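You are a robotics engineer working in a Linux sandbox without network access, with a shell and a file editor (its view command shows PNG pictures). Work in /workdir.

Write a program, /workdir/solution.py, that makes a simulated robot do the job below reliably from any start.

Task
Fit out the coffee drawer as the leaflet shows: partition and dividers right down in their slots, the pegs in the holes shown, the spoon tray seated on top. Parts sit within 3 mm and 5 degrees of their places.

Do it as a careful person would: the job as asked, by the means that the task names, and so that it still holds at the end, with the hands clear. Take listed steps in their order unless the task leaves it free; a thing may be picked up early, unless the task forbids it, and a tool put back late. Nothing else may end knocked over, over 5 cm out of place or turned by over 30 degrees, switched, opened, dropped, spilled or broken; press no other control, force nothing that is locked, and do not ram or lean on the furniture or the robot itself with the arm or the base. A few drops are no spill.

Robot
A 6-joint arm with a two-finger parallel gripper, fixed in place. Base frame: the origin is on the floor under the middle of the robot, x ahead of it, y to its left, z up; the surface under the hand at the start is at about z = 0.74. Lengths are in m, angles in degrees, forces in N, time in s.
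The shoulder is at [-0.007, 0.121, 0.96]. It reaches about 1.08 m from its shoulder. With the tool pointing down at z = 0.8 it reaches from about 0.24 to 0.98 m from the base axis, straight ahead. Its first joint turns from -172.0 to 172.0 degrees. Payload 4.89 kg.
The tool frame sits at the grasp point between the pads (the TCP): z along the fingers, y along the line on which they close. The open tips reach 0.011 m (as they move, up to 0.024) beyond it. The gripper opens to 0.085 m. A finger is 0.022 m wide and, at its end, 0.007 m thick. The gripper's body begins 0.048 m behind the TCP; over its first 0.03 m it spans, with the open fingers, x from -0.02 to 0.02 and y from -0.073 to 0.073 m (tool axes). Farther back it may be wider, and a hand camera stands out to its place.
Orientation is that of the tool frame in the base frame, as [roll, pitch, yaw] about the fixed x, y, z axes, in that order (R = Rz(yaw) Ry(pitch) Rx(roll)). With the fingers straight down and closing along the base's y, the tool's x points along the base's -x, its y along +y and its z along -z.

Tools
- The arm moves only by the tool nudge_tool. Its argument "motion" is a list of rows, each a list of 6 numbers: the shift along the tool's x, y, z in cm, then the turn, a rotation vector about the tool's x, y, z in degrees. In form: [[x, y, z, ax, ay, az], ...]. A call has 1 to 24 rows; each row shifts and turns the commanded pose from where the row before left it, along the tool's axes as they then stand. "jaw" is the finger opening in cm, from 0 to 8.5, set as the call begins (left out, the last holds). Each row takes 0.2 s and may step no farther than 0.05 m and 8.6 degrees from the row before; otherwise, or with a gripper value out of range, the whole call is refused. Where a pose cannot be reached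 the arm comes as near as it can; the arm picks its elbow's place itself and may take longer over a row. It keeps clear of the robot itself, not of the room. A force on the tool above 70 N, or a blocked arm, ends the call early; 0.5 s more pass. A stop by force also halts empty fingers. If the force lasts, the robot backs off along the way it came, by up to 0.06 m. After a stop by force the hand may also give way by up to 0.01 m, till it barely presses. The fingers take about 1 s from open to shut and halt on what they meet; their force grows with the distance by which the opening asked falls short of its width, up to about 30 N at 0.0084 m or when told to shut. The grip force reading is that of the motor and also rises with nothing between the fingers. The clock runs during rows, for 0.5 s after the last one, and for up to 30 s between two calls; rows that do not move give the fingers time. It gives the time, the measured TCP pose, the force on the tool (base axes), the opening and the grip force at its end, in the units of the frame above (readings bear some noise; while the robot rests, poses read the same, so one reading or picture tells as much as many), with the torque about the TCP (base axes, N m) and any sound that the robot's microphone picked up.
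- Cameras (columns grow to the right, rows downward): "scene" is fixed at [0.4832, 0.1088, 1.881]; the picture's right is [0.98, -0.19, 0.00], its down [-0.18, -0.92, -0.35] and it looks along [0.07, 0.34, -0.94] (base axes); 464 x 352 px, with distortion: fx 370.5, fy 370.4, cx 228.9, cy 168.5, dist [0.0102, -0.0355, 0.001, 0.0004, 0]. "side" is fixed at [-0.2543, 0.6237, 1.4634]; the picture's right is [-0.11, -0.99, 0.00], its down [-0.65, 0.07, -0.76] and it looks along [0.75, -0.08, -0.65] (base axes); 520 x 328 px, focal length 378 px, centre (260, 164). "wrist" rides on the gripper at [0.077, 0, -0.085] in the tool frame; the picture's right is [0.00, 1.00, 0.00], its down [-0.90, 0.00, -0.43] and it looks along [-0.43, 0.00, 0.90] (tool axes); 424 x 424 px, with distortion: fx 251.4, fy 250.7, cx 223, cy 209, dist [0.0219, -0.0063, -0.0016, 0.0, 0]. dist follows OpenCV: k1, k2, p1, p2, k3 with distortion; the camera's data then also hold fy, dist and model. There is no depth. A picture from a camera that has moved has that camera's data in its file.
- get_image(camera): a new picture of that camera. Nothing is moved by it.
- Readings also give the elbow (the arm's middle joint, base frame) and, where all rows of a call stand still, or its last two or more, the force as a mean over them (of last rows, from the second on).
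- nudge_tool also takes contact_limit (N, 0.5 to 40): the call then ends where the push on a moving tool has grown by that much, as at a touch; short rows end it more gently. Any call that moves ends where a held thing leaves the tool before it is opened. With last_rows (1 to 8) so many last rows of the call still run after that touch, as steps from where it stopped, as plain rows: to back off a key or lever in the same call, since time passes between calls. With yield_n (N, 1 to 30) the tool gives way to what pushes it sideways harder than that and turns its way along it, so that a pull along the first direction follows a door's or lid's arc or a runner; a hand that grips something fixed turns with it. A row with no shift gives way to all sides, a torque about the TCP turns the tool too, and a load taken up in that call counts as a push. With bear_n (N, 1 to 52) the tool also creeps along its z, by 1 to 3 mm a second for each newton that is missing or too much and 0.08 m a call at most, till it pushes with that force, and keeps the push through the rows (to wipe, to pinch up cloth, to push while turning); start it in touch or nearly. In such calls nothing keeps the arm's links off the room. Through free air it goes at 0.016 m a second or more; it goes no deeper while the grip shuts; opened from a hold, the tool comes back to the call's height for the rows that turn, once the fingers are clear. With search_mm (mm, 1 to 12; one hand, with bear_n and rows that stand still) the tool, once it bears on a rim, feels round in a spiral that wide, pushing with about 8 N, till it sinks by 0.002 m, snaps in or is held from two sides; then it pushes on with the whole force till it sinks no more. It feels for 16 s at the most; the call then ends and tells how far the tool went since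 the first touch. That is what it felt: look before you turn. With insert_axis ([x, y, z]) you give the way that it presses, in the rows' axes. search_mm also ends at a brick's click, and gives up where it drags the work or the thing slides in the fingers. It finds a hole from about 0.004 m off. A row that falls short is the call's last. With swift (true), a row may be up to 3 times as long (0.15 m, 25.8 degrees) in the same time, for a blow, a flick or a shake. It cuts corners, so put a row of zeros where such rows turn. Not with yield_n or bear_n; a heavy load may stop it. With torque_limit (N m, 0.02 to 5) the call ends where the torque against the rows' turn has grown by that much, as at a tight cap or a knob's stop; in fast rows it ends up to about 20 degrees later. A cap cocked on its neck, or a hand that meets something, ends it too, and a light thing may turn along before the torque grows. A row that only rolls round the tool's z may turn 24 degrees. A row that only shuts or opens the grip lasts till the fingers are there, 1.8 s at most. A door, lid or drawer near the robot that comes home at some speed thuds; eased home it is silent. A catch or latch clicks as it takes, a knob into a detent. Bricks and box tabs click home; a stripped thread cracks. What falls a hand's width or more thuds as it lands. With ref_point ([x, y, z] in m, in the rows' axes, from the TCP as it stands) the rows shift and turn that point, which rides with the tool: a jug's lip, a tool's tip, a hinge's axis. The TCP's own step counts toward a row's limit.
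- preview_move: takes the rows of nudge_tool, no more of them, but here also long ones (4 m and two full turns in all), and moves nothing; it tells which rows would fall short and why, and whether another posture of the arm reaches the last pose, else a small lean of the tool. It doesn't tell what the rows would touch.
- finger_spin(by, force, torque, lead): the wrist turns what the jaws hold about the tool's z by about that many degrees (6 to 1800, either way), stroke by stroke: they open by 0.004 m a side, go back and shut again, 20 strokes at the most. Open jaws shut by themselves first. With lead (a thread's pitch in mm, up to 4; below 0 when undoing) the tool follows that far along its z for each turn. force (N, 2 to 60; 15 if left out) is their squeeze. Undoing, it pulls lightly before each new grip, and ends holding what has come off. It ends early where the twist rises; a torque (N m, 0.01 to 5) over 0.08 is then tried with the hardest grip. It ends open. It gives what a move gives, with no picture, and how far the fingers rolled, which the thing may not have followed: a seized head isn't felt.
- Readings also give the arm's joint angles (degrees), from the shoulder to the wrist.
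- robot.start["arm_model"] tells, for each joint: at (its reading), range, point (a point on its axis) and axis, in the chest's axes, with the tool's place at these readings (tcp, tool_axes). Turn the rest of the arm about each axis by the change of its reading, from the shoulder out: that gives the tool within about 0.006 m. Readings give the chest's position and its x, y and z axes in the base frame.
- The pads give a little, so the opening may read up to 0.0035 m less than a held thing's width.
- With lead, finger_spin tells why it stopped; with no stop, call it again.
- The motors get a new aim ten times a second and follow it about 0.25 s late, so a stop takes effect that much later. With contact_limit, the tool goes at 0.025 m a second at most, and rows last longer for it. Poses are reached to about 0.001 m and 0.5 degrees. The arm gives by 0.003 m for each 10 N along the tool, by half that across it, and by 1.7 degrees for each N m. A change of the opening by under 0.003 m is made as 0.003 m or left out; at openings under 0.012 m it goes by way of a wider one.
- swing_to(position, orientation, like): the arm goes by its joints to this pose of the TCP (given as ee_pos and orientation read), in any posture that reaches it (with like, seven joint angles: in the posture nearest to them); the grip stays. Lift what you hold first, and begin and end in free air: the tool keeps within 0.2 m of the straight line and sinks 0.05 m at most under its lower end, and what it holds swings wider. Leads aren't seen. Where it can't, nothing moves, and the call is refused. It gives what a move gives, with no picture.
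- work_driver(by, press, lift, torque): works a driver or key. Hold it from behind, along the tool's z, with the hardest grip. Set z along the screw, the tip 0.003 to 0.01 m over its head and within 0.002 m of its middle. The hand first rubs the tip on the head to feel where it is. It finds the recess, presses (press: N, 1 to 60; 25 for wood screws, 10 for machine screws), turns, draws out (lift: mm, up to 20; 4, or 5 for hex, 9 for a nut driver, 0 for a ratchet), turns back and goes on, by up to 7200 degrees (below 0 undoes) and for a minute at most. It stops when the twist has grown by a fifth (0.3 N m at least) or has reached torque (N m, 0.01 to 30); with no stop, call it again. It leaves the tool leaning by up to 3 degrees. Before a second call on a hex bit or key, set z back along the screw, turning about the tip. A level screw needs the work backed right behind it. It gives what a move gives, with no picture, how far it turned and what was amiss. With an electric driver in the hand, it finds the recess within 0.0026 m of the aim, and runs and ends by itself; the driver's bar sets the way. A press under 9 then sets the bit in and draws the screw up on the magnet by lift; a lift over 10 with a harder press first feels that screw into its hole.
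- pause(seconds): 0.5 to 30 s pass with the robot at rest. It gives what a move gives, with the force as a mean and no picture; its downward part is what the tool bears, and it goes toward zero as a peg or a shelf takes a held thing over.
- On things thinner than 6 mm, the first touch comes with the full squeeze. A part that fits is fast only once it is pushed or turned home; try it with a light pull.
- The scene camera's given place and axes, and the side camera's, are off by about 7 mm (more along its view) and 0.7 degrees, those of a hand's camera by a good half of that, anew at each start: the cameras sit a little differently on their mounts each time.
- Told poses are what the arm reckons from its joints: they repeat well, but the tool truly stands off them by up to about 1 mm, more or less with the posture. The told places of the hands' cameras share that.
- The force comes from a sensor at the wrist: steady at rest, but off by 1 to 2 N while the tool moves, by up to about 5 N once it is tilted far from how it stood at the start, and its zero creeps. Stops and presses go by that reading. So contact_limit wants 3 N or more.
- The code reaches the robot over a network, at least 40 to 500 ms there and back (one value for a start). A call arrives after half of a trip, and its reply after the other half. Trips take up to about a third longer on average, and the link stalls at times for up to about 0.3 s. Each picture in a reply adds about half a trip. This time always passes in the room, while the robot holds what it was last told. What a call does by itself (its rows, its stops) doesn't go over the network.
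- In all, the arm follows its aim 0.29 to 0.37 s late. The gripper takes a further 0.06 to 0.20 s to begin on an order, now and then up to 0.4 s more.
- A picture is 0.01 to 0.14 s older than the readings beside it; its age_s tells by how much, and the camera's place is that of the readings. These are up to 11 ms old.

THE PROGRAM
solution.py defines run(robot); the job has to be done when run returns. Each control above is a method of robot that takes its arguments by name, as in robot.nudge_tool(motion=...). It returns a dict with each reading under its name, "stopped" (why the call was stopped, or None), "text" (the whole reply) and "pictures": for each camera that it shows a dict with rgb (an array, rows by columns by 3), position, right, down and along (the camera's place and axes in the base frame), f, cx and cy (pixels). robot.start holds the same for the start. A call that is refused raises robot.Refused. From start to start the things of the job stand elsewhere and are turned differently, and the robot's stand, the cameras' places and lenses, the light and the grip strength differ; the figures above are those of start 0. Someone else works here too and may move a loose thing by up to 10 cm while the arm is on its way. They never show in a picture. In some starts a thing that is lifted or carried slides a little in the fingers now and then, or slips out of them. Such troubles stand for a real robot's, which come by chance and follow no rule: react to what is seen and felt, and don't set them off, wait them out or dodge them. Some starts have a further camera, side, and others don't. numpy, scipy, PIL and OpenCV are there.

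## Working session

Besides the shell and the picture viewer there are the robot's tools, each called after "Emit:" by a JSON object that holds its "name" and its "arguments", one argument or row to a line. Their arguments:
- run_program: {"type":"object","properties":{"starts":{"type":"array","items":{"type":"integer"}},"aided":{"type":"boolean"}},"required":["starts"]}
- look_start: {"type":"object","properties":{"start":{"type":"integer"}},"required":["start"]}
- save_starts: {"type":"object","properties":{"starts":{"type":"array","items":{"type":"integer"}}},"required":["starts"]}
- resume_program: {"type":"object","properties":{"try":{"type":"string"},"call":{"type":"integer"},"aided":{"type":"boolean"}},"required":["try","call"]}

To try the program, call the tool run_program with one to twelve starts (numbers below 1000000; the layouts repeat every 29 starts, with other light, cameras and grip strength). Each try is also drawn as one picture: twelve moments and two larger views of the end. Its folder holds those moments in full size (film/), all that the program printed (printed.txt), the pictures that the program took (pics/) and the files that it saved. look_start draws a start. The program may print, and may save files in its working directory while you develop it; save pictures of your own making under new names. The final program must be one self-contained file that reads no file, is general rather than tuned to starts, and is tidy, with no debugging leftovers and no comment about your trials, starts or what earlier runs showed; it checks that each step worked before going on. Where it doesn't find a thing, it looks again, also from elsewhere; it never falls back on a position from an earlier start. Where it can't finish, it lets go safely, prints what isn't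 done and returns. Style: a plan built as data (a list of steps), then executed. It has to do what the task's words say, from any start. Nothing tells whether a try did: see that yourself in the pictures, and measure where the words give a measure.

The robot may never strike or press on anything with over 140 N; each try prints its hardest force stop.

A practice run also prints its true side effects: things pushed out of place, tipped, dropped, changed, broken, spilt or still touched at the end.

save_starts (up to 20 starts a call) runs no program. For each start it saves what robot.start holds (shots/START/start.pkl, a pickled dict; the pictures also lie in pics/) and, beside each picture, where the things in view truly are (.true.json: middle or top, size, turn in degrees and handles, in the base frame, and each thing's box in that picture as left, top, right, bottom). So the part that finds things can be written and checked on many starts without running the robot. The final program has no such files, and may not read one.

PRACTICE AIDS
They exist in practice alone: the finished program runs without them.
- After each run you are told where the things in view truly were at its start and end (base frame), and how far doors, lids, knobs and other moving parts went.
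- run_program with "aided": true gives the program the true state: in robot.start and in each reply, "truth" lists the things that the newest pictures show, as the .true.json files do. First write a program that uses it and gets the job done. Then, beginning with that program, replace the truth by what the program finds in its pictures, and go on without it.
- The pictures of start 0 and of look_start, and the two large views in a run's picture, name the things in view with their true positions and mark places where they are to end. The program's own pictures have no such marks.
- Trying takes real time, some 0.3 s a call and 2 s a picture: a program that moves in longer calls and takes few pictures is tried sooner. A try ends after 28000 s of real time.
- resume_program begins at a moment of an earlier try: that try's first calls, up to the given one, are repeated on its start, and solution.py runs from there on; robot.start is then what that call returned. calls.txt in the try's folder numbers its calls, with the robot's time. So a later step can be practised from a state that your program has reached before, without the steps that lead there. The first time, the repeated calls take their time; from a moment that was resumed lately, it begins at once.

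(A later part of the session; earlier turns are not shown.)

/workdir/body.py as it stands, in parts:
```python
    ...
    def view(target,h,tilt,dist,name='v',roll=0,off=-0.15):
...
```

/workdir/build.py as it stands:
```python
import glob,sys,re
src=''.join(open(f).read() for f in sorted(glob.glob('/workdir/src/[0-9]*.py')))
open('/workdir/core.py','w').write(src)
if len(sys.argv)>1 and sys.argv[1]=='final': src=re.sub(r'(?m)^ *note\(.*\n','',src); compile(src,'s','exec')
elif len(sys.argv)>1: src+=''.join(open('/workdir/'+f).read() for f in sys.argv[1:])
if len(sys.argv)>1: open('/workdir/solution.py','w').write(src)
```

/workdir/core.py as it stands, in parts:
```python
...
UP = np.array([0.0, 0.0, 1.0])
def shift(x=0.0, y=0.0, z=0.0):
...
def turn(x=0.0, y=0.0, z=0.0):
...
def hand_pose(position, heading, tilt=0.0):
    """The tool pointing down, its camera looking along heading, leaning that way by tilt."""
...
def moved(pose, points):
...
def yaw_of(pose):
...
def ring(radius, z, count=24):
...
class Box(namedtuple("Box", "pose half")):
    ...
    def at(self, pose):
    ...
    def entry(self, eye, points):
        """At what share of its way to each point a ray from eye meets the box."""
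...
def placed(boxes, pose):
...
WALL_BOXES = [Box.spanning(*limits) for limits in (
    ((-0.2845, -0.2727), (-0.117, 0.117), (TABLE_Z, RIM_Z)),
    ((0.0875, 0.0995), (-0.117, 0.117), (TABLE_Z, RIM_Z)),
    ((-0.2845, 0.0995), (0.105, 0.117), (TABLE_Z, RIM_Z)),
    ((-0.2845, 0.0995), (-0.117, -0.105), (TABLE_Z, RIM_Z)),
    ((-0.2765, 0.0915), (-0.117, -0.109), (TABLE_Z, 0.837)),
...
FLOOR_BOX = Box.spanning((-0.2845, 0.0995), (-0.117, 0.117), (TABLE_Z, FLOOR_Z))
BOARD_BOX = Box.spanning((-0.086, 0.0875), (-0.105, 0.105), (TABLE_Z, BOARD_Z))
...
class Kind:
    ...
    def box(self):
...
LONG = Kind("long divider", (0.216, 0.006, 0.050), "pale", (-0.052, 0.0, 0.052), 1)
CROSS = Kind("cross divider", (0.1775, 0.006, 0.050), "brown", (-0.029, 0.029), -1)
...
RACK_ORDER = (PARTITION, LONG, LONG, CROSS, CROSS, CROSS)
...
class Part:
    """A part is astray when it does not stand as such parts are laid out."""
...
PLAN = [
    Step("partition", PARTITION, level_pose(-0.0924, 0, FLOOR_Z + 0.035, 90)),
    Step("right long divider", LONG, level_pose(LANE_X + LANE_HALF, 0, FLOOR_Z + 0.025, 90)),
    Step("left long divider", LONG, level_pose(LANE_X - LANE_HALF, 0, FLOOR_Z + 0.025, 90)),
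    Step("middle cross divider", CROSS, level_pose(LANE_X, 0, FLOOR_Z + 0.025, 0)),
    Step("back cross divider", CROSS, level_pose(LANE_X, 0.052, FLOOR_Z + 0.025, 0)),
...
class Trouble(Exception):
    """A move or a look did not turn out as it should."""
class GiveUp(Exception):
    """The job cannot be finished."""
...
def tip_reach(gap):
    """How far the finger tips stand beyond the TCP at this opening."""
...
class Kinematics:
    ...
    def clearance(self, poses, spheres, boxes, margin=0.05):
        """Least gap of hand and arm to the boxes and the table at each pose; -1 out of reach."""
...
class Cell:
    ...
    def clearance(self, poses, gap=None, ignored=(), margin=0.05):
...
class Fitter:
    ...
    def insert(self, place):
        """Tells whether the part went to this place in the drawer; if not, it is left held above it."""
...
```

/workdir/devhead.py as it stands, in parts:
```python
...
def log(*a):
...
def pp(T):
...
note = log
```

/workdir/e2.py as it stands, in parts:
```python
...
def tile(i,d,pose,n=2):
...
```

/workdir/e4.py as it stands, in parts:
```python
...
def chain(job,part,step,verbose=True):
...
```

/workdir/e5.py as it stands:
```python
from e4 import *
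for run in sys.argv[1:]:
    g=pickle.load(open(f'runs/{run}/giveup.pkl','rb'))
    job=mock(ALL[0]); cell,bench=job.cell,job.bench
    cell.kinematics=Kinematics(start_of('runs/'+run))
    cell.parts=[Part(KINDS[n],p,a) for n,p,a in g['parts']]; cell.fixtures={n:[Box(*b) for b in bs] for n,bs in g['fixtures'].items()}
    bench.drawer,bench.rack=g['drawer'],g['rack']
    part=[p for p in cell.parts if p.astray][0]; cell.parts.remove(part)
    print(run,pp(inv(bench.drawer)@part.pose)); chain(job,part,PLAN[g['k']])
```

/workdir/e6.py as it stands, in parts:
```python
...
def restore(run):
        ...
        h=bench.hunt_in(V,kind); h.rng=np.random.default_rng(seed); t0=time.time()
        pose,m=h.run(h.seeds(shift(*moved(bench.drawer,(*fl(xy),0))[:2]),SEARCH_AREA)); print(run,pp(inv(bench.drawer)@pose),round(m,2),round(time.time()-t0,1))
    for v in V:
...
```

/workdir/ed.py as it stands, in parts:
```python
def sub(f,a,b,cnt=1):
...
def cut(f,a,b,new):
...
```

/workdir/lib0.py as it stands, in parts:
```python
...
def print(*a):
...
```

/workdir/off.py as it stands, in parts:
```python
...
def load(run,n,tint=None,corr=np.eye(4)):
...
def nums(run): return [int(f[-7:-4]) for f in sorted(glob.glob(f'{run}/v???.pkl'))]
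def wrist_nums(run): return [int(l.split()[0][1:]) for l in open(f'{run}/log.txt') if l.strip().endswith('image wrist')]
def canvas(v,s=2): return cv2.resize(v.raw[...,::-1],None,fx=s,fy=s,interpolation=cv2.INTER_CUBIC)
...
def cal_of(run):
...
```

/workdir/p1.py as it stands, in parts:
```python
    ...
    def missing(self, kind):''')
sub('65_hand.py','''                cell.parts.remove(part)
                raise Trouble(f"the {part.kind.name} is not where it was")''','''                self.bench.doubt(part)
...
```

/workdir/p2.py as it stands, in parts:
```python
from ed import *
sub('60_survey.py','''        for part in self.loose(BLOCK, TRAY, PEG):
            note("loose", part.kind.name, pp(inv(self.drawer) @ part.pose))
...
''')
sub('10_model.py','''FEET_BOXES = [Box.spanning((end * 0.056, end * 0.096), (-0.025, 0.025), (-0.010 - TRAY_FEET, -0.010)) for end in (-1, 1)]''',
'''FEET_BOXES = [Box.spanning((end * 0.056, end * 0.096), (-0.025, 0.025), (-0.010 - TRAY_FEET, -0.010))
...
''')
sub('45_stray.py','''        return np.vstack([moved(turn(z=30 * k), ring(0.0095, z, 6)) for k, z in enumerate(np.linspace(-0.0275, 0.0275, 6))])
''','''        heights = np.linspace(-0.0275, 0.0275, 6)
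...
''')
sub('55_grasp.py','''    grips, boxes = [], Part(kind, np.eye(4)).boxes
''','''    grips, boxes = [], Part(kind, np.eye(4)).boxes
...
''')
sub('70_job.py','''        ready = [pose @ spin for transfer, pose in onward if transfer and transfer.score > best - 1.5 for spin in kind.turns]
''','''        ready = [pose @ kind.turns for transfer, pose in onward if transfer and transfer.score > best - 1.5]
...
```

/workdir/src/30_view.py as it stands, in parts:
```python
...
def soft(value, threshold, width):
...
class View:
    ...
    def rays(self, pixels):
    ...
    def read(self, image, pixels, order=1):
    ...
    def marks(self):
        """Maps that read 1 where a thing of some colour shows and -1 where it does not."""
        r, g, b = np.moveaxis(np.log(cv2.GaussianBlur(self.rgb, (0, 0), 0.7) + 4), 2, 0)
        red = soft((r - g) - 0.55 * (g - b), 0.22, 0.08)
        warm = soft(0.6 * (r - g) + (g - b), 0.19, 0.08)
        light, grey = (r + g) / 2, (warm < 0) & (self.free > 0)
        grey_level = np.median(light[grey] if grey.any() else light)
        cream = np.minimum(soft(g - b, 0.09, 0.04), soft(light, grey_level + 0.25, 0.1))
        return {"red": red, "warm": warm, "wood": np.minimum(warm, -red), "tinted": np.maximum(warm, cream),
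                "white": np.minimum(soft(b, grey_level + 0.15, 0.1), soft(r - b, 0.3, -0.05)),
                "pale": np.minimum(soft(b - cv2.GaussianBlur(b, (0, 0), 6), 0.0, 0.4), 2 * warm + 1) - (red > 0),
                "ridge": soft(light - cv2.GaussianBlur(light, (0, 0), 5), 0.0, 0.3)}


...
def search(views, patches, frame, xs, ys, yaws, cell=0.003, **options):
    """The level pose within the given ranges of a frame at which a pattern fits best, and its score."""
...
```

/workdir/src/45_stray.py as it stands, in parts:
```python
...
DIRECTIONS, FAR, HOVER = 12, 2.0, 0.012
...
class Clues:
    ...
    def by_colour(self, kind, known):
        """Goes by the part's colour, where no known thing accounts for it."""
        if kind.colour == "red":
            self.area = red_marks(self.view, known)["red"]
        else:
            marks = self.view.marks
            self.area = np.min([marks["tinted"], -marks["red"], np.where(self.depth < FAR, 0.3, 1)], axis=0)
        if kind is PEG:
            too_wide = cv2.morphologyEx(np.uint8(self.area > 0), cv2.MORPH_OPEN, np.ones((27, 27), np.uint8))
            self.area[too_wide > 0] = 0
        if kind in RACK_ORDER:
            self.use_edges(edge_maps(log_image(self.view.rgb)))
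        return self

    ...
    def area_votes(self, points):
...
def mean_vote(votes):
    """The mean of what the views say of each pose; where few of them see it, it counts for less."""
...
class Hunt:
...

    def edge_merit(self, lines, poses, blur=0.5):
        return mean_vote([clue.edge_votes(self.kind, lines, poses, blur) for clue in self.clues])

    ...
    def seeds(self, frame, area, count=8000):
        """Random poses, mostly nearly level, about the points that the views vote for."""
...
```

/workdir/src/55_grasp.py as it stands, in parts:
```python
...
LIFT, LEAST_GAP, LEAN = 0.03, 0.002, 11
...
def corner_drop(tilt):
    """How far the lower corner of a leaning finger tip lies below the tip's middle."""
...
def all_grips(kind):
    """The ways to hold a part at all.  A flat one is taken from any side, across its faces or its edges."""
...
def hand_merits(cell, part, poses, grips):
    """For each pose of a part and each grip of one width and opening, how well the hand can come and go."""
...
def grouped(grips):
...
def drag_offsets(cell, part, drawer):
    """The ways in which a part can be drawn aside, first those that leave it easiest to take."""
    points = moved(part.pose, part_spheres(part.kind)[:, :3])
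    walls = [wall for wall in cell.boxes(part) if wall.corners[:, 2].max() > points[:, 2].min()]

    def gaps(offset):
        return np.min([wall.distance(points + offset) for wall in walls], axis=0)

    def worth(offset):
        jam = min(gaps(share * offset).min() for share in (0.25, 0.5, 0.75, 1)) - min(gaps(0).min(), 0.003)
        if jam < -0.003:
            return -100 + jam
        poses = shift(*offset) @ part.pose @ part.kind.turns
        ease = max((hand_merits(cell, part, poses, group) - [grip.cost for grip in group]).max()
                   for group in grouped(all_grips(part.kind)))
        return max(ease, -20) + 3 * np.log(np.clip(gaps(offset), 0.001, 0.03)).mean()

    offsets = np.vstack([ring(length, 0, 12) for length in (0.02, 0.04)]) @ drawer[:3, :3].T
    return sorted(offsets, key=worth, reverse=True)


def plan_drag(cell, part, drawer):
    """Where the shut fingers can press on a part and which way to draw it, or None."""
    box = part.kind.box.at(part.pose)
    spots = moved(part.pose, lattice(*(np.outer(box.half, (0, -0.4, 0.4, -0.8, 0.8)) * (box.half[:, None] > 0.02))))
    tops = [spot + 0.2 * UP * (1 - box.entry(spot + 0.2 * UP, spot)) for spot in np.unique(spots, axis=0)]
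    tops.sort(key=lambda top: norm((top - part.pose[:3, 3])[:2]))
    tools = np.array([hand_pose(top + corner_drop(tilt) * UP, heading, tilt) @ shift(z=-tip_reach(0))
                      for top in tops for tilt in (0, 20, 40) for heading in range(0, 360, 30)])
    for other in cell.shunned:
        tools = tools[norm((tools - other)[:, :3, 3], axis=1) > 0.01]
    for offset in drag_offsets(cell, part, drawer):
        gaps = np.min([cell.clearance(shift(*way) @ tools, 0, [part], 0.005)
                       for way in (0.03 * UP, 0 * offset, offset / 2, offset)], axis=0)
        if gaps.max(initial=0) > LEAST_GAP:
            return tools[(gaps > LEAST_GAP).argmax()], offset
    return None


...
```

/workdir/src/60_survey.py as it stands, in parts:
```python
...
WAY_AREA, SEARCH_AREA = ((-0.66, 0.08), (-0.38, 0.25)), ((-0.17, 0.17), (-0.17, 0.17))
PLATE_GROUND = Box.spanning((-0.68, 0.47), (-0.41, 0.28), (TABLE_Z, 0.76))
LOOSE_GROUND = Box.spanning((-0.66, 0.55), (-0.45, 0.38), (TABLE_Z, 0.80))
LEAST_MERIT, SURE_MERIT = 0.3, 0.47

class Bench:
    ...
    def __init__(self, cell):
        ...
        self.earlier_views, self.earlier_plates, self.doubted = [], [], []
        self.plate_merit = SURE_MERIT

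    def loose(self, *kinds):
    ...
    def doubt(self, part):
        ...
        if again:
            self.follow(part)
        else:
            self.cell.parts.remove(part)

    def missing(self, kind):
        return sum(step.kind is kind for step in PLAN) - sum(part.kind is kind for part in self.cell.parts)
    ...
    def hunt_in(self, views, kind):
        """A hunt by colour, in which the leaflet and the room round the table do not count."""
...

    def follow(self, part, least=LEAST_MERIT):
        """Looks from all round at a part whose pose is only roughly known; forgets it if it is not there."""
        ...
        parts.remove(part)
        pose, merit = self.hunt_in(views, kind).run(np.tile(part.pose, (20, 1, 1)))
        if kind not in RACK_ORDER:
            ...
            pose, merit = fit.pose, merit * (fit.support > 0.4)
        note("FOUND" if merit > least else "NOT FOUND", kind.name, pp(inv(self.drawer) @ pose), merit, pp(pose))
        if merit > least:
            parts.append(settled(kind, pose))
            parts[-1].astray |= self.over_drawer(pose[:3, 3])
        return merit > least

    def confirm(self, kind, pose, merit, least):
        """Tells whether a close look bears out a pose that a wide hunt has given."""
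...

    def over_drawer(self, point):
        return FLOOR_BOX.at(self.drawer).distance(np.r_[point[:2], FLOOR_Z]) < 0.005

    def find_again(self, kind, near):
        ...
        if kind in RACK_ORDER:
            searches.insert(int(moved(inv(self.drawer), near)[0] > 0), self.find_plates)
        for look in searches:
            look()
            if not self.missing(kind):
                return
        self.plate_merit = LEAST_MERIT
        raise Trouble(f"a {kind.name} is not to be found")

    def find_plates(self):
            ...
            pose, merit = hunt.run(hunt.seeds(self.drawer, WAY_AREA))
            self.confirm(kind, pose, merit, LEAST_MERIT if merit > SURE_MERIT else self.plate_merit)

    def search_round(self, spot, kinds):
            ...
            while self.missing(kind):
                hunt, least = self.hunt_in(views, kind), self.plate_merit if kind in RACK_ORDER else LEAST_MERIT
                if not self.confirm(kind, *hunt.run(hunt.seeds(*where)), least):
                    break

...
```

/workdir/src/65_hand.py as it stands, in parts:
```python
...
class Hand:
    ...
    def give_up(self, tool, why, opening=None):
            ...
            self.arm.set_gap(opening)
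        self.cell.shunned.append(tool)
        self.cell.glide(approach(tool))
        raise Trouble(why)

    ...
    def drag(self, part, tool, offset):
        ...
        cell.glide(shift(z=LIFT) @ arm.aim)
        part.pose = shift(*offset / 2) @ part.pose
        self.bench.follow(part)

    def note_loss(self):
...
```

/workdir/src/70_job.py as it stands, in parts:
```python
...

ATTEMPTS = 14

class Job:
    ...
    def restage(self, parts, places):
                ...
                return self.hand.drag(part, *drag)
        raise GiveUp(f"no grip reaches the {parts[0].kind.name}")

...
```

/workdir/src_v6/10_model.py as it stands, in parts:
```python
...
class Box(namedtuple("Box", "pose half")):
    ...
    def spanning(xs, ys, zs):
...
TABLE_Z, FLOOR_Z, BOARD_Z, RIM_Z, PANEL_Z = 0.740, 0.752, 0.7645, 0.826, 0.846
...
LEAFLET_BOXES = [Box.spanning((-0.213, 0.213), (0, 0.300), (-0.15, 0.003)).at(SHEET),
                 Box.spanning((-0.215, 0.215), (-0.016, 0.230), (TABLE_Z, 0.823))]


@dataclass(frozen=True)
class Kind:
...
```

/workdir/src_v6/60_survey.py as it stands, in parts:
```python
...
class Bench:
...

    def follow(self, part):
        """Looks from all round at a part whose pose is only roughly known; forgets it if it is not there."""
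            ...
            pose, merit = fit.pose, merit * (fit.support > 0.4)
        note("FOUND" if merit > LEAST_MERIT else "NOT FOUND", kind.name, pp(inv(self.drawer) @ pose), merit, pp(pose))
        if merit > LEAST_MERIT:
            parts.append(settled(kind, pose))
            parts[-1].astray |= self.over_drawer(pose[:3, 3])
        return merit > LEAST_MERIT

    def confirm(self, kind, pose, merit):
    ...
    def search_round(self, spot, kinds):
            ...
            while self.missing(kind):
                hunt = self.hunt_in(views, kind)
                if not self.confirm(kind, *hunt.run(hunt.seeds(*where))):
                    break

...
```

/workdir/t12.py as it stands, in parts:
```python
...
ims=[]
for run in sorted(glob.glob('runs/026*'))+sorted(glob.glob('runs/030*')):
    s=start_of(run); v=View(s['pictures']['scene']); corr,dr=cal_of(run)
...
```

View /workdir/v/a.png

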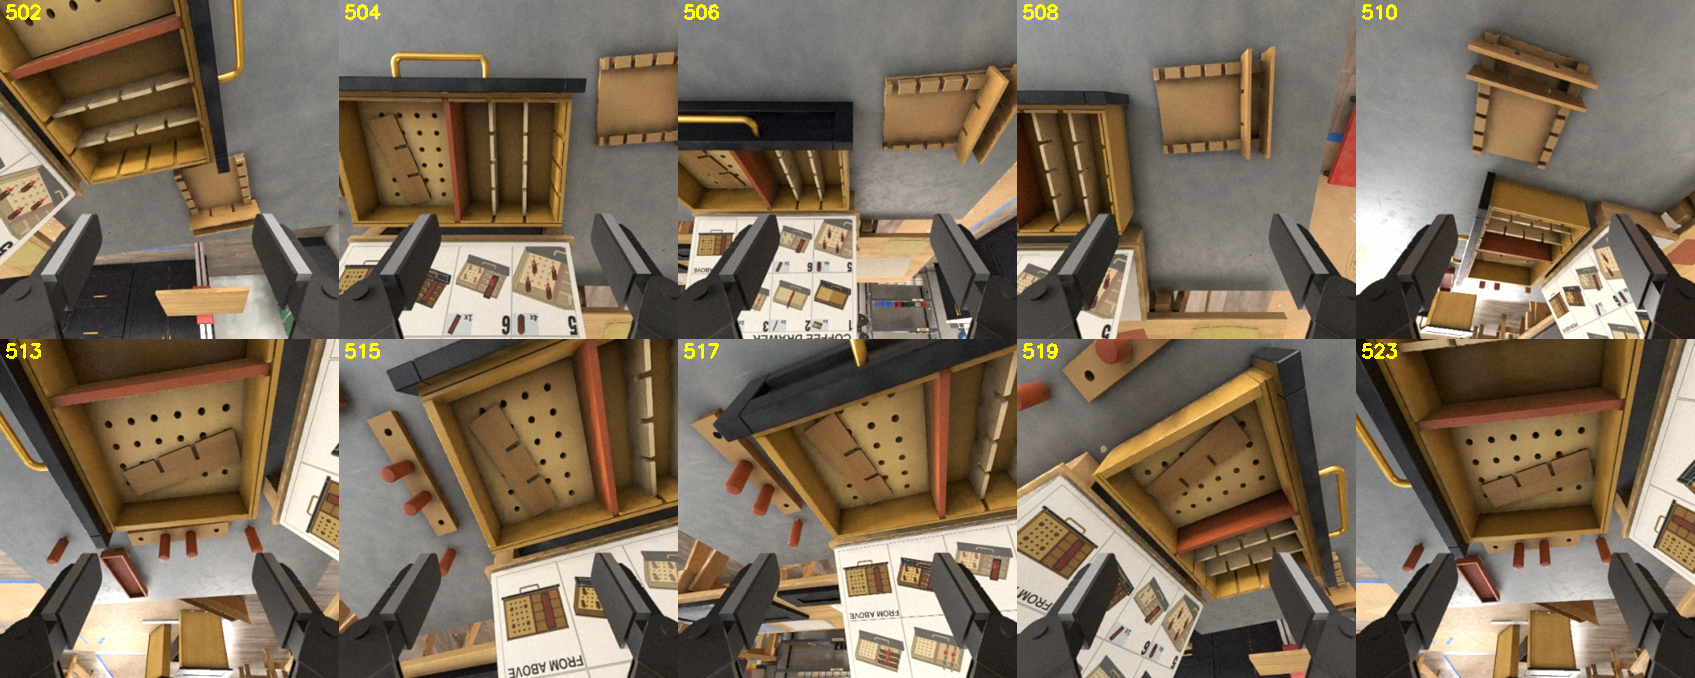

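```bash
cd /workdir && cat > q.py <<'EOF'
from off import *
for run in sorted(glob.glob('runs/026*'))+sorted(glob.glob('runs/028*'))[:3]+['runs/030_start40']:
    corr,dr=cal_of(run); L=open(run+'/log.txt').read().split('\n'); imgs=[]; first=None; got=None
    for l in L:
        if l.endswith('image wrist'): imgs.append(int(l.split()[0][1:]))
        if l.startswith('rack') and first is None: first=imgs[-2]
        if l.startswith('verify front cross') and float(l.split()[-2])>.6: got=imgs[-3:]; break
    if not got: continue
    tint=load(run,first).tint
    cls={'wall':placed(WALL_BOXES[:4],dr),'floor':[FLOOR_BOX.at(dr)],'board':[BOARD_BOX.at(dr)],'x':placed(WALL_BOXES[4:],dr)}
    for s in PLAN[:6]: cls.setdefault(s.kind.colour,[]).append(s.kind.box.at(dr@s.place))
    S={k:[] for k in cls}
    for n in got:
        v=load(run,n,tint,corr); ahead=v.eye+v.rays(v.pixels)
        D=np.array([np.min([b.entry(v.eye,ahead) for b in bs],0) for bs in cls.values()]); idm=np.where(np.isfinite(D.min(0))&(v.free>0),D.argmin(0),-1)
        r,g,b=np.moveaxis(np.log(cv2.GaussianBlur(v.rgb,(0,0),0.7)+4),2,0)
        for i,k in enumerate(cls):
            m=cv2.erode(np.uint8(idm==i),np.ones((5,5),np.uint8))>0; S[k].append(np.c_[(r-g-0.55*(g-b))[m],(g-b)[m]])
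    print(run[9:],'  '.join(f"{k} {np.percentile(np.vstack(S[k])[:,0],(10,90)).round(2)}{np.percentile(np.vstack(S[k])[:,1],(10,90)).round(2)}" for k in ('wall','floor','board','pale','brown')).replace('0.','.'))
EOF
python3 q.py
```

```text
start27 wall [-.26 -.02][.52 1.18]  floor [-.16  .06][.4  1.08]  board [-.07 -.02][.42 .54]  pale [-.03  .02][.26 .52]  brown [-.06  .05][.43 .93]
start28 wall [-.21 -.  ][.51 1.13]  floor [-.1  .1][.36 .92]  board [-.06 -.01][.42 .54]  pale [-.02  .05][.26 .54]  brown [-.02  .11][.43 .84]
start29 wall [-.21 -.01][.51 1.04]  floor [-.14  .08][.24 .95]  board [-.07 -.02][.4  .48]  pale [-.03  .03][.24 .51]  brown [-.04  .05][.43 .8 ]
start30 wall [-.2  . ][.48 1.  ]  floor [-.15  .08][.24 .9 ]  board [-.08 -.03][.4  .48]  pale [-.03  .03][.23 .47]  brown [-.05  .05][.43 .76]
start31 wall [-.22 -.02][.54 1.14]  floor [-.11  .09][.34 .91]  board [-.05  .  ][.43 .54]  pale [-.03  .03][.27 .5 ]  brown [-.03  .11][.44 .86]
start41 wall [-.23 -.01][.51 1.11]  floor [-.18  .06][.36 1.01]  board [-.08 -.03][.39 .48]  pale [-.02  .03][.23 .53]  brown [-.07  .05][.41 .88]
start44 wall [-.22 -.01][.51 1.04]  floor [-.17  .06][.34 .94]  board [-.09 -.05][.39 .46]  pale [-.03  .02][.23 .58]  brown [-.04  .04][.42 .76]
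start45 wall [-.23 -.01][.48 1.09]  floor [-.18  .07][.34 1.01]  board [-.08 -.02][.4  .48]  pale [-.02  .03][.24 .5 ]  brown [-.04  .05][.42 .86]
start36 wall [-.19  .  ][.48 1.02]  floor [-.11  .09][.35 .95]  board [-.07 -.02][.4 .5]  pale [-.02  .04][.25 .45]  brown [-.01  .06][.41 .84]
start37 wall [-.26 -.02][.53 1.16]  floor [-.2   .09][.36 1.04]  board [-.08 -.03][.4 .5]  pale [-.06  .03][.25 .62]  brown [-.09  .05][.45 .9 ]
start38 wall [-.27 -.01][.51 1.18]  floor [-.2   .07][.39 1.08]  board [-.1  -.03][.4  .52]  pale [-.05  .04][.24 .57]  brown [-.1   .06][.41 .95]
start40 wall [-.22  .01][.47 1.1 ]  floor [-.17  .08][.41 1.  ]  board [-.09 -.03][.37 .47]  pale [-.02  .04][.22 .56]  brown [-.05  .05][.41 .93]
```

```bash
cd /workdir && cat > p.py <<'EOF'
from ed import *
sub('30_view.py','''        red = soft((r - g) - 0.55 * (g - b), 0.22, 0.08)
        warm = soft(0.6 * (r - g) + (g - b), 0.19, 0.08)
''','''        hue = (r - g) - 0.55 * (g - b)
        red, warm = soft(hue, 0.22, 0.08), soft(0.6 * (r - g) + (g - b), 0.19, 0.08)
''')
sub('30_view.py','''                "white":''','''                "brown wood": np.minimum(soft(hue, -0.08, 0.2), soft(g - b, 0.28, 0.3)),
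                "pale wood": soft(g - b, 0.55, -0.4),
                "white":''')
sub('45_stray.py','''            self.area = np.min([marks["tinted"], -marks["red"], np.where(self.depth < FAR, 0.3, 1)], axis=0)
''','''            on_known = np.clip(marks[f"{kind.colour} wood"], -0.3, 0.3)
            self.area = np.min([marks["tinted"], -marks["red"], np.where(self.depth < FAR, on_known, 1)], axis=0)
''')
sub('60_survey.py','''            searches.insert(int(moved(inv(self.drawer), near)[0] > 0), self.find_plates)''','''            off_way = moved(inv(self.drawer), near)[0] > 0 and not self.over_drawer(near)
            searches.insert(int(off_way), self.find_plates)''')
EOF
python3 p.py; python3 build.py; python3 e6.py 030_start46:298,300,302,304:0.07,-0.141 030_start39:523,525,527,529:0,0 030_start46:347,349,351,353:0.3,-0.15 028_start39:617,619,621,623:-0.19,-0.07
```

```text
030_start46 [93.6, -205.2, 804.8] [-43.56, -84.3, 44.4] 0.8 4.6
030_start46 [93.5, -205.2, 804.8] [95.18, -49.55, -91.24] 0.8 4.6
030_start46 [93.5, -204.9, 804.5] [94.41, -48.41, -91.4] 0.8 4.7
030_start39 [-80.3, 128.9, 851.7] [-0.05, -174.66, -42.83] 0.52 4.7
030_start39 [104.0, -5.5, 779.7] [3.3, 4.97, 89.77] 0.57 4.7
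030_start39 [104.2, -15.9, 778.9] [4.35, 4.11, 89.86] 0.55 4.5
030_start46 [92.9, -158.7, 839.2] [101.15, -57.54, -91.3] 0.43 4.0
030_start46 [94.1, -190.5, 818.0] [-49.36, -88.02, 39.78] 0.45 3.9
030_start46 [93.1, -206.3, 805.8] [99.55, -54.38, -92.28] 0.48 3.8
028_start39 [-136.1, 152.5, 774.6] [-16.05, 45.96, -171.39] 0.7 3.2
028_start39 [-136.6, 151.7, 776.8] [-149.34, -2.02, 14.0] 0.7 3.4
028_start39 [-157.2, 154.1, 774.2] [-16.66, 45.77, -171.99] 0.71 3.5
```

View /workdir/v/a.png

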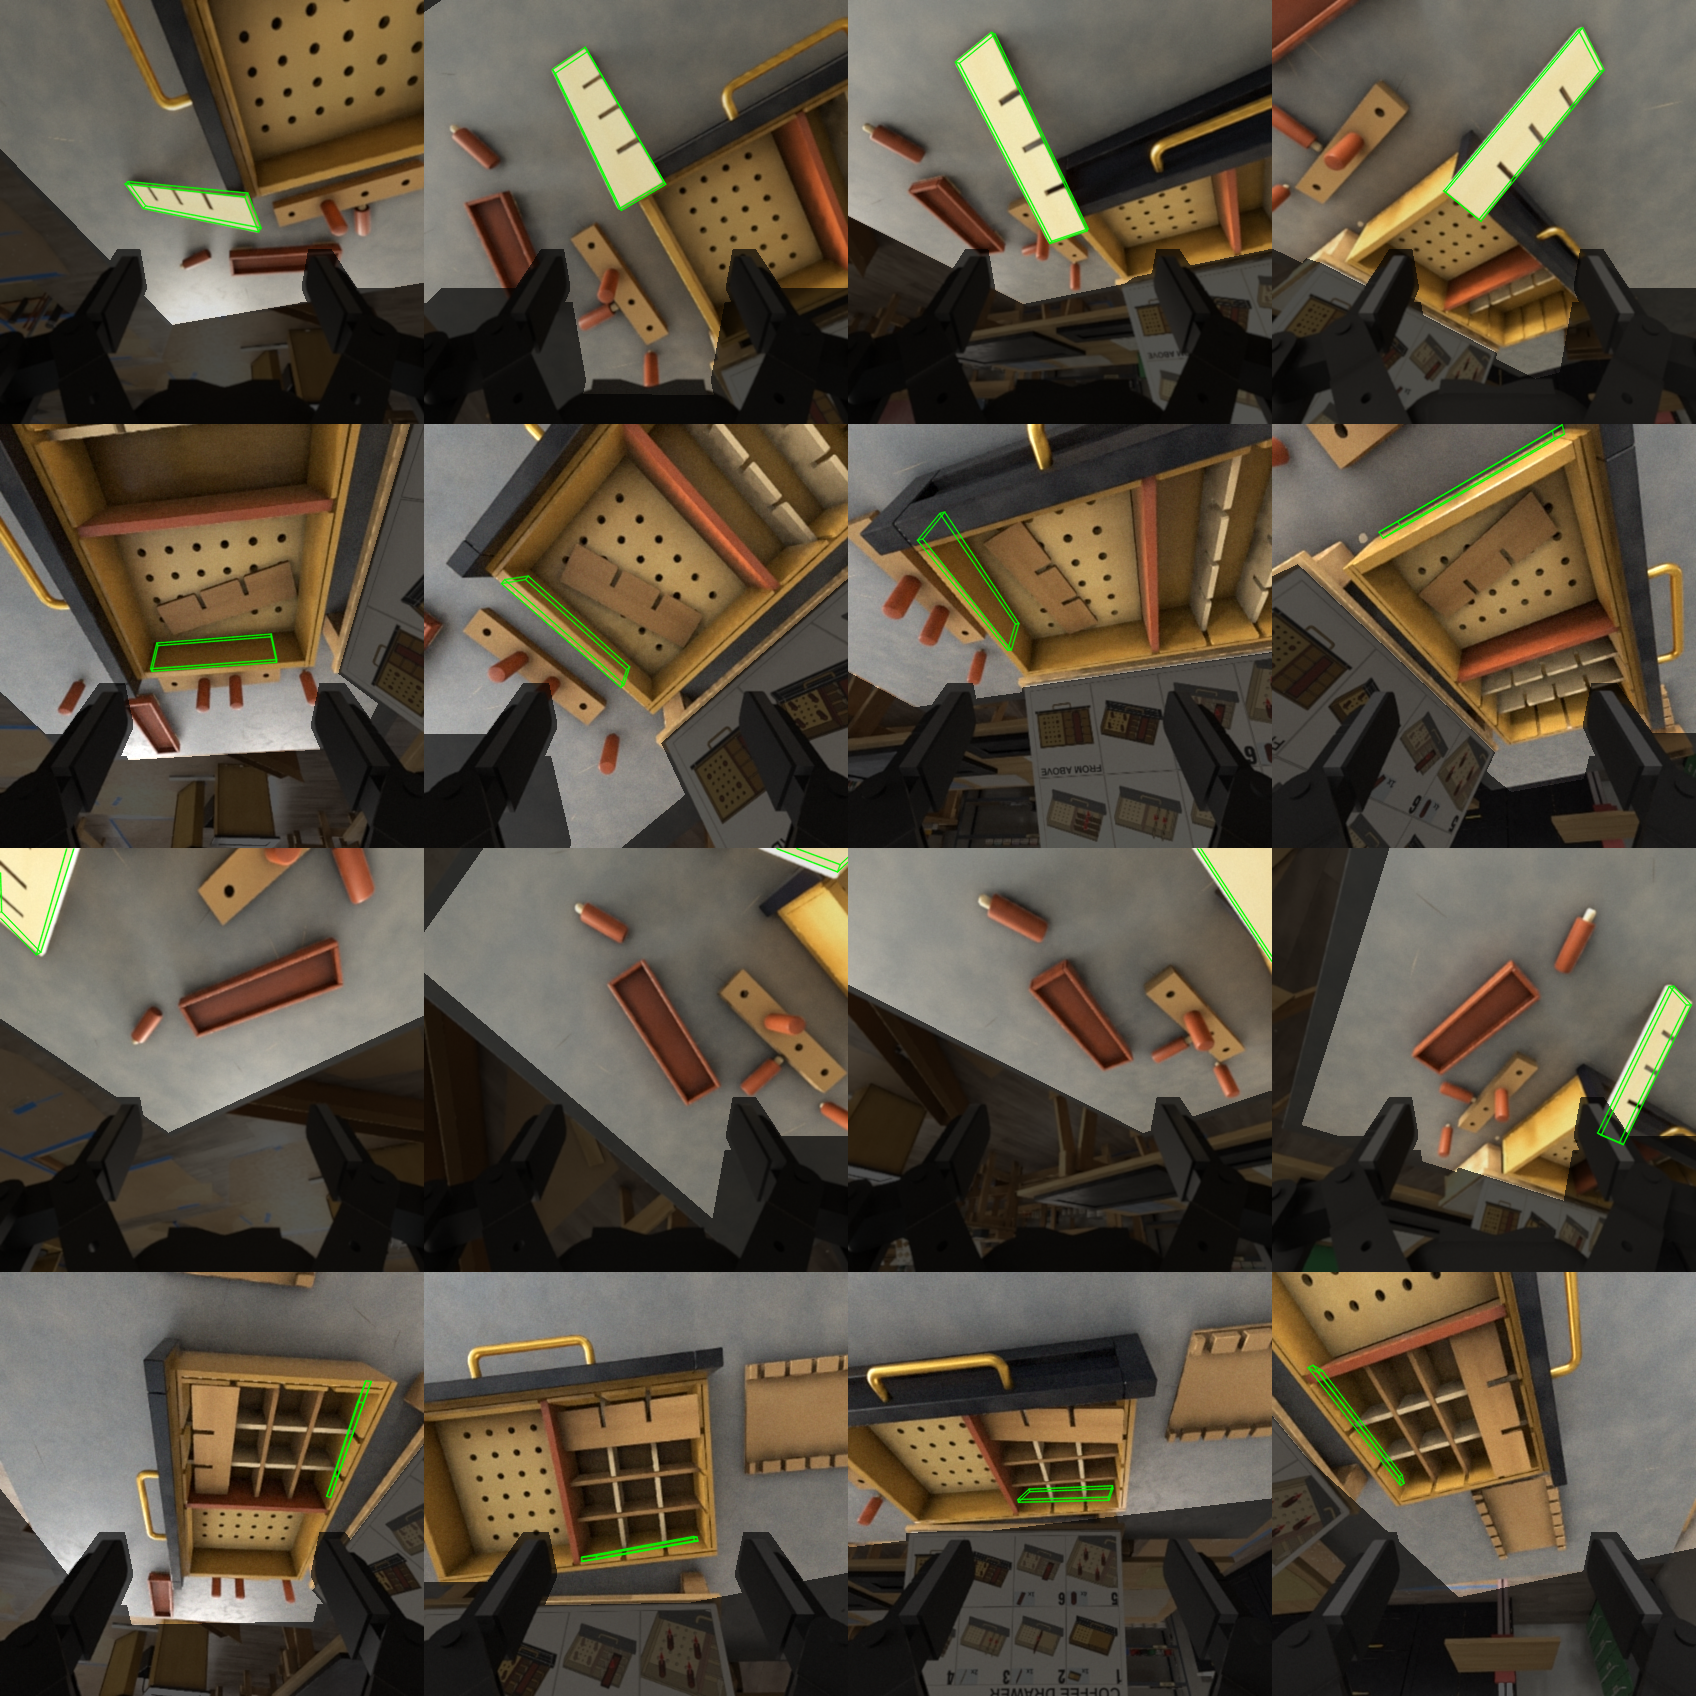

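```bash
cd /workdir && cat > p.py <<'EOF'
from ed import *
sub('30_view.py','''        hue = (r - g) - 0.55 * (g - b)
        red, warm = soft(hue, 0.22, 0.08), soft(0.6 * (r - g) + (g - b), 0.19, 0.08)
''','''        red = soft((r - g) - 0.55 * (g - b), 0.22, 0.08)
        warm = soft(0.6 * (r - g) + (g - b), 0.19, 0.08)
''')
sub('30_view.py','''                "brown wood": np.minimum(soft(hue, -0.08, 0.2), soft(g - b, 0.28, 0.3)),
                "pale wood": soft(g - b, 0.55, -0.4),
''','')
sub('45_stray.py','''            marks = self.view.marks
            on_known = np.clip(marks[f"{kind.colour} wood"], -0.3, 0.3)
            self.area = np.min([marks["tinted"], -marks["red"], np.where(self.depth < FAR, on_known, 1)], axis=0)
''','''            marks, on_known = self.view.marks, cv2.erode(self.depth, np.ones((7, 7), np.uint8)) < FAR
            self.area = np.min([marks["tinted"], -marks["red"], np.where(on_known, 0.3, 1)], axis=0)
''')
sub('45_stray.py','''    def edge_merit(''','''    def area_merit(self, pose):
        return mean_vote([clue.area_votes(moved(pose, self.body)[None]) for clue in self.clues])[0]

    def edge_merit(''')
sub('60_survey.py','SURE_MERIT = 0.3, 0.47','SURE_MERIT = 0.3, 0.45')
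sub('60_survey.py','        self.plate_merit = SURE_MERIT\n','        self.wary = True\n')
sub('60_survey.py','        self.plate_merit = LEAST_MERIT\n','        self.wary = False\n')
sub('60_survey.py','def follow(self, part, least=LEAST_MERIT):','def follow(self, part):')
sub('60_survey.py','''        note("FOUND" if merit > least else "NOT FOUND", kind.name, pp(inv(self.drawer) @ pose), merit, pp(pose))
        if merit > least:''','''        note("FOUND" if merit > LEAST_MERIT else "NOT FOUND", kind.name, pp(inv(self.drawer) @ pose), merit, pp(pose))
        if merit > LEAST_MERIT:''')
sub('60_survey.py','        return merit > least\n','        return merit > LEAST_MERIT\n')
cut('60_survey.py','    def confirm(','    def over_drawer(','''    def confirm(self, kind, pose, merit, sure):
        """Tells whether a close look bears out a pose from a wide hunt.  Unsure ones wait for a second search."""
        note("HUNT", kind.name, pp(inv(self.drawer) @ pose), merit, sure)
        if merit < 0.6 * LEAST_MERIT or (self.wary and not sure):
            return False
        self.cell.parts.append(Part(kind, pose))
        return self.follow(self.cell.parts[-1])

''')
sub('60_survey.py','self.confirm(kind, pose, merit, LEAST_MERIT if merit > SURE_MERIT else self.plate_merit)','self.confirm(kind, pose, merit, merit > SURE_MERIT)')
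sub('60_survey.py','''                hunt, least = self.hunt_in(views, kind), self.plate_merit if kind in RACK_ORDER else LEAST_MERIT
                if not self.confirm(kind, *hunt.run(hunt.seeds(*where)), least):''','''                hunt = self.hunt_in(views, kind)
                pose, merit = hunt.run(hunt.seeds(*where))
                if not self.confirm(kind, pose, merit, kind not in RACK_ORDER or hunt.area_merit(pose) > 0.35):''')
sub('60_survey.py','''            if not self.missing(kind):
                return
        self.wary = False''','''            if not self.missing(kind):
                self.wary = True
                return
        self.wary = False''')
EOF
python3 p.py; python3 build.py; sed -i 's/round(m,2),round(time/round(m,2),round(h.area_merit(pose),2),round(time/' e6.py; python3 e6.py 030_start46:298,300,302,304:0.07,-0.141 030_start39:523,525,527,529:0,0 030_start46:347,349,351,353:0.3,-0.15 030_start46:366,368,370,372:0.3,0.15
```

```text
030_start46 [93.7, -205.1, 804.6] [95.7, -49.55, -91.08] 0.78 0.6 4.6
030_start46 [93.7, -204.9, 804.2] [94.82, -48.61, -91.47] 0.78 0.6 4.5
030_start46 [93.7, -205.1, 804.8] [-43.97, -84.47, 44.11] 0.78 0.61 4.4
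030_start39 [-76.8, 105.2, 847.2] [-153.57, 6.39, -27.12] 0.49 0.2 4.0
030_start39 [-53.6, 105.7, 844.9] [7.53, 150.68, 32.45] 0.49 0.18 4.4
030_start39 [-75.5, 100.2, 858.3] [-152.81, 6.18, -29.67] 0.47 0.21 4.7
030_start46 [92.8, -159.0, 839.5] [-48.89, -87.16, 37.72] 0.43 0.56 4.4
030_start46 [94.2, -183.3, 823.6] [100.47, -56.39, -92.07] 0.42 0.6 4.0
030_start46 [94.2, -190.0, 817.8] [-47.78, -85.42, 40.71] 0.39 0.55 4.0
030_start46 [196.0, 8.1, 759.8] [86.49, 90.87, 55.45] 0.31 0.16 4.1
030_start46 [194.3, 5.2, 767.8] [-52.5, -45.12, 84.48] 0.28 0.19 4.2
030_start46 [196.3, 7.6, 760.6] [-90.23, 86.02, -53.32] 0.32 0.15 4.2
```

```bash
cd /workdir && cat > p.py <<'EOF'
from ed import *
sub('55_grasp.py','for length in (0.02, 0.04)]) @','for length in (0.02, 0.04, 0.07)]) @')
sub('55_grasp.py','''        jam = min(gaps(share * offset).min() for share in (0.25, 0.5, 0.75, 1)) - min(gaps(0).min(), 0.003)''','''        jam = min(gaps(way).min() for way in np.linspace(0, offset, 8)) - min(gaps(0).min(), 0.003)''')
sub('55_grasp.py','''    tools = np.array([hand_pose(top + corner_drop(tilt) * UP, heading, tilt) @ shift(z=-tip_reach(0))
                      for top in tops for tilt in (0, 20, 40) for heading in range(0, 360, 30)])
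''','''    asides = [0 * UP, *ring(0.005, 0, 4) @ drawer[:3, :3].T]
    tools = np.array([hand_pose(top + aside + corner_drop(tilt) * UP, yaw_of(drawer) + heading, tilt)
                      for tilt, top, aside, heading in product((0, 20, 40), tops, asides, range(0, 360, 30))])
    tools = tools @ shift(z=-tip_reach(0))
    tools = tools[cell.clearance(tools, 0, [part], 0.005) > LEAST_GAP]
''')
sub('55_grasp.py','for way in (0.03 * UP, 0 * offset, offset / 2, offset)], axis=0)','for way in (0.03 * UP, offset / 3, offset / 1.5, offset)], axis=0)')
sub('70_job.py','ATTEMPTS = 14','ATTEMPTS = 24')
sub('70_job.py','''        raise GiveUp(f"no grip reaches the {parts[0].kind.name}")''','''        self.cell.parts = [part for part in self.cell.parts if part not in parts]
        self.cell.shunned.clear()
        raise Trouble(f"no grip reaches the {parts[0].kind.name}")''')
EOF
python3 p.py; python3 build.py; sed -n '/^def plan_drag/,/^def stances_on_table/p' src/55_grasp.py; python3 e5.py 030_start47 028_start39; cat > q.py <<'EOF'
from e6 import *
job,g,_=restore('030_start39'); dr=job.bench.drawer
chain(job,Part(CROSS,dr@shift(.0239,.01,.7671)@turn(62.61,81.94,79.79),True),PLAN[3])
job,g,_=restore('030_start46'); dr=job.bench.drawer
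chain(job,Part(LONG,dr@shift(-.3289,.0191,.7473)@turn(-60.01,-70.52,79.06),True),PLAN[2])
chain(job,Part(LONG,dr@shift(.0937,-.2051,.8046)@turn(95.7,-49.55,-91.08),True),PLAN[2])
EOF
python3 q.py
```

```text
def plan_drag(cell, part, drawer):
    """Where the shut fingers can press on a part and which way to draw it, or None."""
    box = part.kind.box.at(part.pose)
    spots = moved(part.pose, lattice(*(np.outer(box.half, (0, -0.4, 0.4, -0.8, 0.8)) * (box.half[:, None] > 0.02))))
    tops = [spot + 0.2 * UP * (1 - box.entry(spot + 0.2 * UP, spot)) for spot in np.unique(spots, axis=0)]
    tops.sort(key=lambda top: norm((top - part.pose[:3, 3])[:2]))
    asides = [0 * UP, *ring(0.005, 0, 4) @ drawer[:3, :3].T]
    tools = np.array([hand_pose(top + aside + corner_drop(tilt) * UP, yaw_of(drawer) + heading, tilt)
                      for tilt, top, aside, heading in product((0, 20, 40), tops, asides, range(0, 360, 30))])
    tools = tools @ shift(z=-tip_reach(0))
    tools = tools[cell.clearance(tools, 0, [part], 0.005) > LEAST_GAP]
    for other in cell.shunned:
        tools = tools[norm((tools - other)[:, :3, 3], axis=1) > 0.01]
    for offset in drag_offsets(cell, part, drawer):
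        gaps = np.min([cell.clearance(shift(*way) @ tools, 0, [part], 0.005)
                       for way in (0.03 * UP, offset / 3, offset / 1.5, offset)], axis=0)
        if gaps.max(initial=0) > LEAST_GAP:
            return tools[(gaps > LEAST_GAP).argmax()], offset
    return None


def stances_on_table(kind):
030_start47 [-293.5, 7.3, 775.0] [-0.63, 0.07, -89.96]
   DRAG[-40.   0.   0.] home[w9+14 c-2.0 s9.9 tilt 1v>tilt 0v] 6.9s
028_start39 [-190.1, -69.5, 811.4] [-10.56, -121.79, -122.45]
   DRAG[-0. 20.  0.] lean[w50+22 c2.0 s5.2 tilt 20^>tilt 49v] ready[w6+22 c2.8 s3.8 tilt 51^>tilt 40v] home[w6+14 c-2.0 s9.0 tilt 0v>tilt 0v] 15.7s
   lean[w50+22 c6.7 s-4.1 tilt 20^>tilt 59v] ready[w6+22 c2.8 s3.7 tilt 51^>tilt 40v] home[w6+14 c-2.6 s10.3 tilt 0v>tilt 0v] 14.8s
   DRAG[ 0. 20.  0.] DRAG[ -0. -20.   0.] DRAG[ 0. 20.  0.] DRAG[ -0. -20.   0.] 21.7s
   lean[w50+22 c1.5 s6.1 tilt 4v>tilt 49v] ready[w6+22 c1.8 s4.8 tilt 51v>tilt 40^] home[w6+14 c-2.6 s10.6 tilt 0v>tilt 0v] 8.6s
```

```bash
cd /workdir && cat > p.py <<'EOF'
from ed import *
cut('55_grasp.py','    def worth(offset):','def plan_drag(','''    def slides(offset):
        least = min(gaps(0).min(), 0.003) - 0.003
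        return all(gaps(way).min() > least - 0.05 * norm(way) for way in np.linspace(0, offset, 12))

    def worth(offset):
        poses = shift(*offset) @ part.pose @ part.kind.turns
        ease = max((hand_merits(cell, part, poses, group) - [grip.cost for grip in group]).max()
                   for group in grouped(all_grips(part.kind)))
        room = np.log(np.clip(gaps(offset), 0.001, 0.03)).mean()
        return 3 * room + max(ease - 30 * norm(offset), 30 * norm(offset) - 25)

    offsets = np.vstack([ring(length, 0, 12) for length in (0.02, 0.04, 0.07, 0.11, 0.16)]) @ drawer[:3, :3].T
    return sorted(filter(slides, offsets), key=worth, reverse=True) or offsets[:12]


''')
sub('55_grasp.py','for way in (0.03 * UP, offset / 3, offset / 1.5, offset)], axis=0)','for way in (0.03 * UP, *np.linspace(offset / 5, offset, 5))], axis=0)')
EOF
python3 p.py; python3 build.py; python3 e5.py 030_start47 028_start39; python3 q.py; python3 e4.py 9 21
```

```text
030_start47 [-293.5, 7.3, 775.0] [-0.63, 0.07, -89.96]
   DRAG[-40.   0.   0.] home[w9+14 c-2.0 s9.9 tilt 1v>tilt 0v] 7.9s
028_start39 [-190.1, -69.5, 811.4] [-10.56, -121.79, -122.45]
   DRAG[-0. 20.  0.] lean[w50+22 c2.0 s5.2 tilt 20^>tilt 49v] ready[w6+22 c2.8 s3.8 tilt 51^>tilt 40v] home[w6+14 c-2.0 s9.0 tilt 0v>tilt 0v] 20.4s
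   lean[w50+22 c6.7 s-4.1 tilt 20^>tilt 59v] ready[w6+22 c2.8 s3.7 tilt 51^>tilt 40v] home[w6+14 c-2.6 s10.3 tilt 0v>tilt 0v] 14.7s
   DRAG[  0. 160.   0.] DRAG[-70.   0.   0.] lean[w50+22 c3.3 s0.7 tilt 41v>tilt 39^] ready[w6+22 c1.8 s4.7 tilt 51^>tilt 40v] 24.8s
   lean[w50+22 c1.5 s6.1 tilt 4v>tilt 49v] ready[w6+22 c1.8 s4.8 tilt 51v>tilt 40^] home[w6+14 c-2.6 s10.6 tilt 0v>tilt 0v] 8.0s
9 spoon tray   DRAG[-20.   0.   0.] lean[w20+22 c1.8 s1.9 tilt 40^>tilt 51v] ready[w56+22 c2.2 s3.8 tilt 29v>tilt 50^] home[w56+16 c0.0 s5.4 tilt 0v>tilt 0v] 9.7s
21 partition   DRAG[  -0. -160.    0.] lean[w70+15 c6.7 s-2.3 tilt 29^>tilt 59v] ready[w9+22 c1.8 s4.8 tilt 51v>tilt 40^] home[w9+14 c-2.6 s10.5 tilt 0v>tilt 0v] 16.8s
```

```bash
cd /workdir && cat > p.py <<'EOF'
from ed import *
G='''PLATE_GROUND = Box.spanning((-0.68, 0.47), (-0.41, 0.28), (TABLE_Z, 0.76))
LOOSE_GROUND = Box.spanning((-0.66, 0.55), (-0.45, 0.38), (TABLE_Z, 0.80))
'''
sub('60_survey.py',G,'')
sub('10_model.py','''(-0.016, 0.230), (TABLE_Z, 0.823))]
''','''(-0.016, 0.230), (TABLE_Z, 0.823))]

# The table round the drawer: the part of it where plates may lie, and all of it.
'''+G)
sub('55_grasp.py','''        return all(gaps(way).min() > least - 0.05 * norm(way) for way in np.linspace(0, offset, 12))
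''','''        end = moved(inv(drawer @ PLATE_GROUND.pose), part.pose[:3, 3] + offset)
        safe = norm(offset) < 0.05 or (abs(end) < PLATE_GROUND.half - 0.09)[:2].all()
        return safe and all(gaps(way).min() > least - 0.05 * norm(way) for way in np.linspace(0, offset, 12))
''')
sub('60_survey.py','''    def follow(self, part):
        """Looks from all round at a part whose pose is only roughly known; forgets it if it is not there."""''','''    def follow(self, part, leeway=0 * UP):
        """Looks from all round at a part whose pose is only roughly known; forgets it if it is not there."""''')
sub('60_survey.py','''.run(np.tile(part.pose, (20, 1, 1)))''','''.run(starts)''')
sub('60_survey.py','''        parts.remove(part)
        pose, merit = self.hunt_in''','''        parts.remove(part)
        starts = np.array([shift(*way) @ part.pose for way in np.linspace(-leeway, leeway, 20)])
        pose, merit = self.hunt_in''')
sub('65_hand.py','''        part.pose = shift(*offset / 2) @ part.pose
        self.bench.follow(part)''','''        part.pose = shift(*offset / 2) @ part.pose
        self.last_seen = part.pose[:3, 3].copy()
        self.bench.follow(part, offset / 2)''')
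sub('65_hand.py','''        cell.shunned.append(tool)
        self.last_seen = part.pose[:3, 3].copy()
''','''        cell.shunned.append(tool)
''')
EOF
python3 p.py; python3 build.py devhead.py x_drop.py x2.py; python3 lint.py; python3 e5.py 030_start47
```

```text
unknown attrs ['SIGNS']
unused ['_b', '_time'] []
030_start47 [-293.5, 7.3, 775.0] [-0.63, 0.07, -89.96]
   DRAG[-40.   0.   0.] home[w9+14 c-2.0 s9.9 tilt 1v>tilt 0v] 7.9s
```

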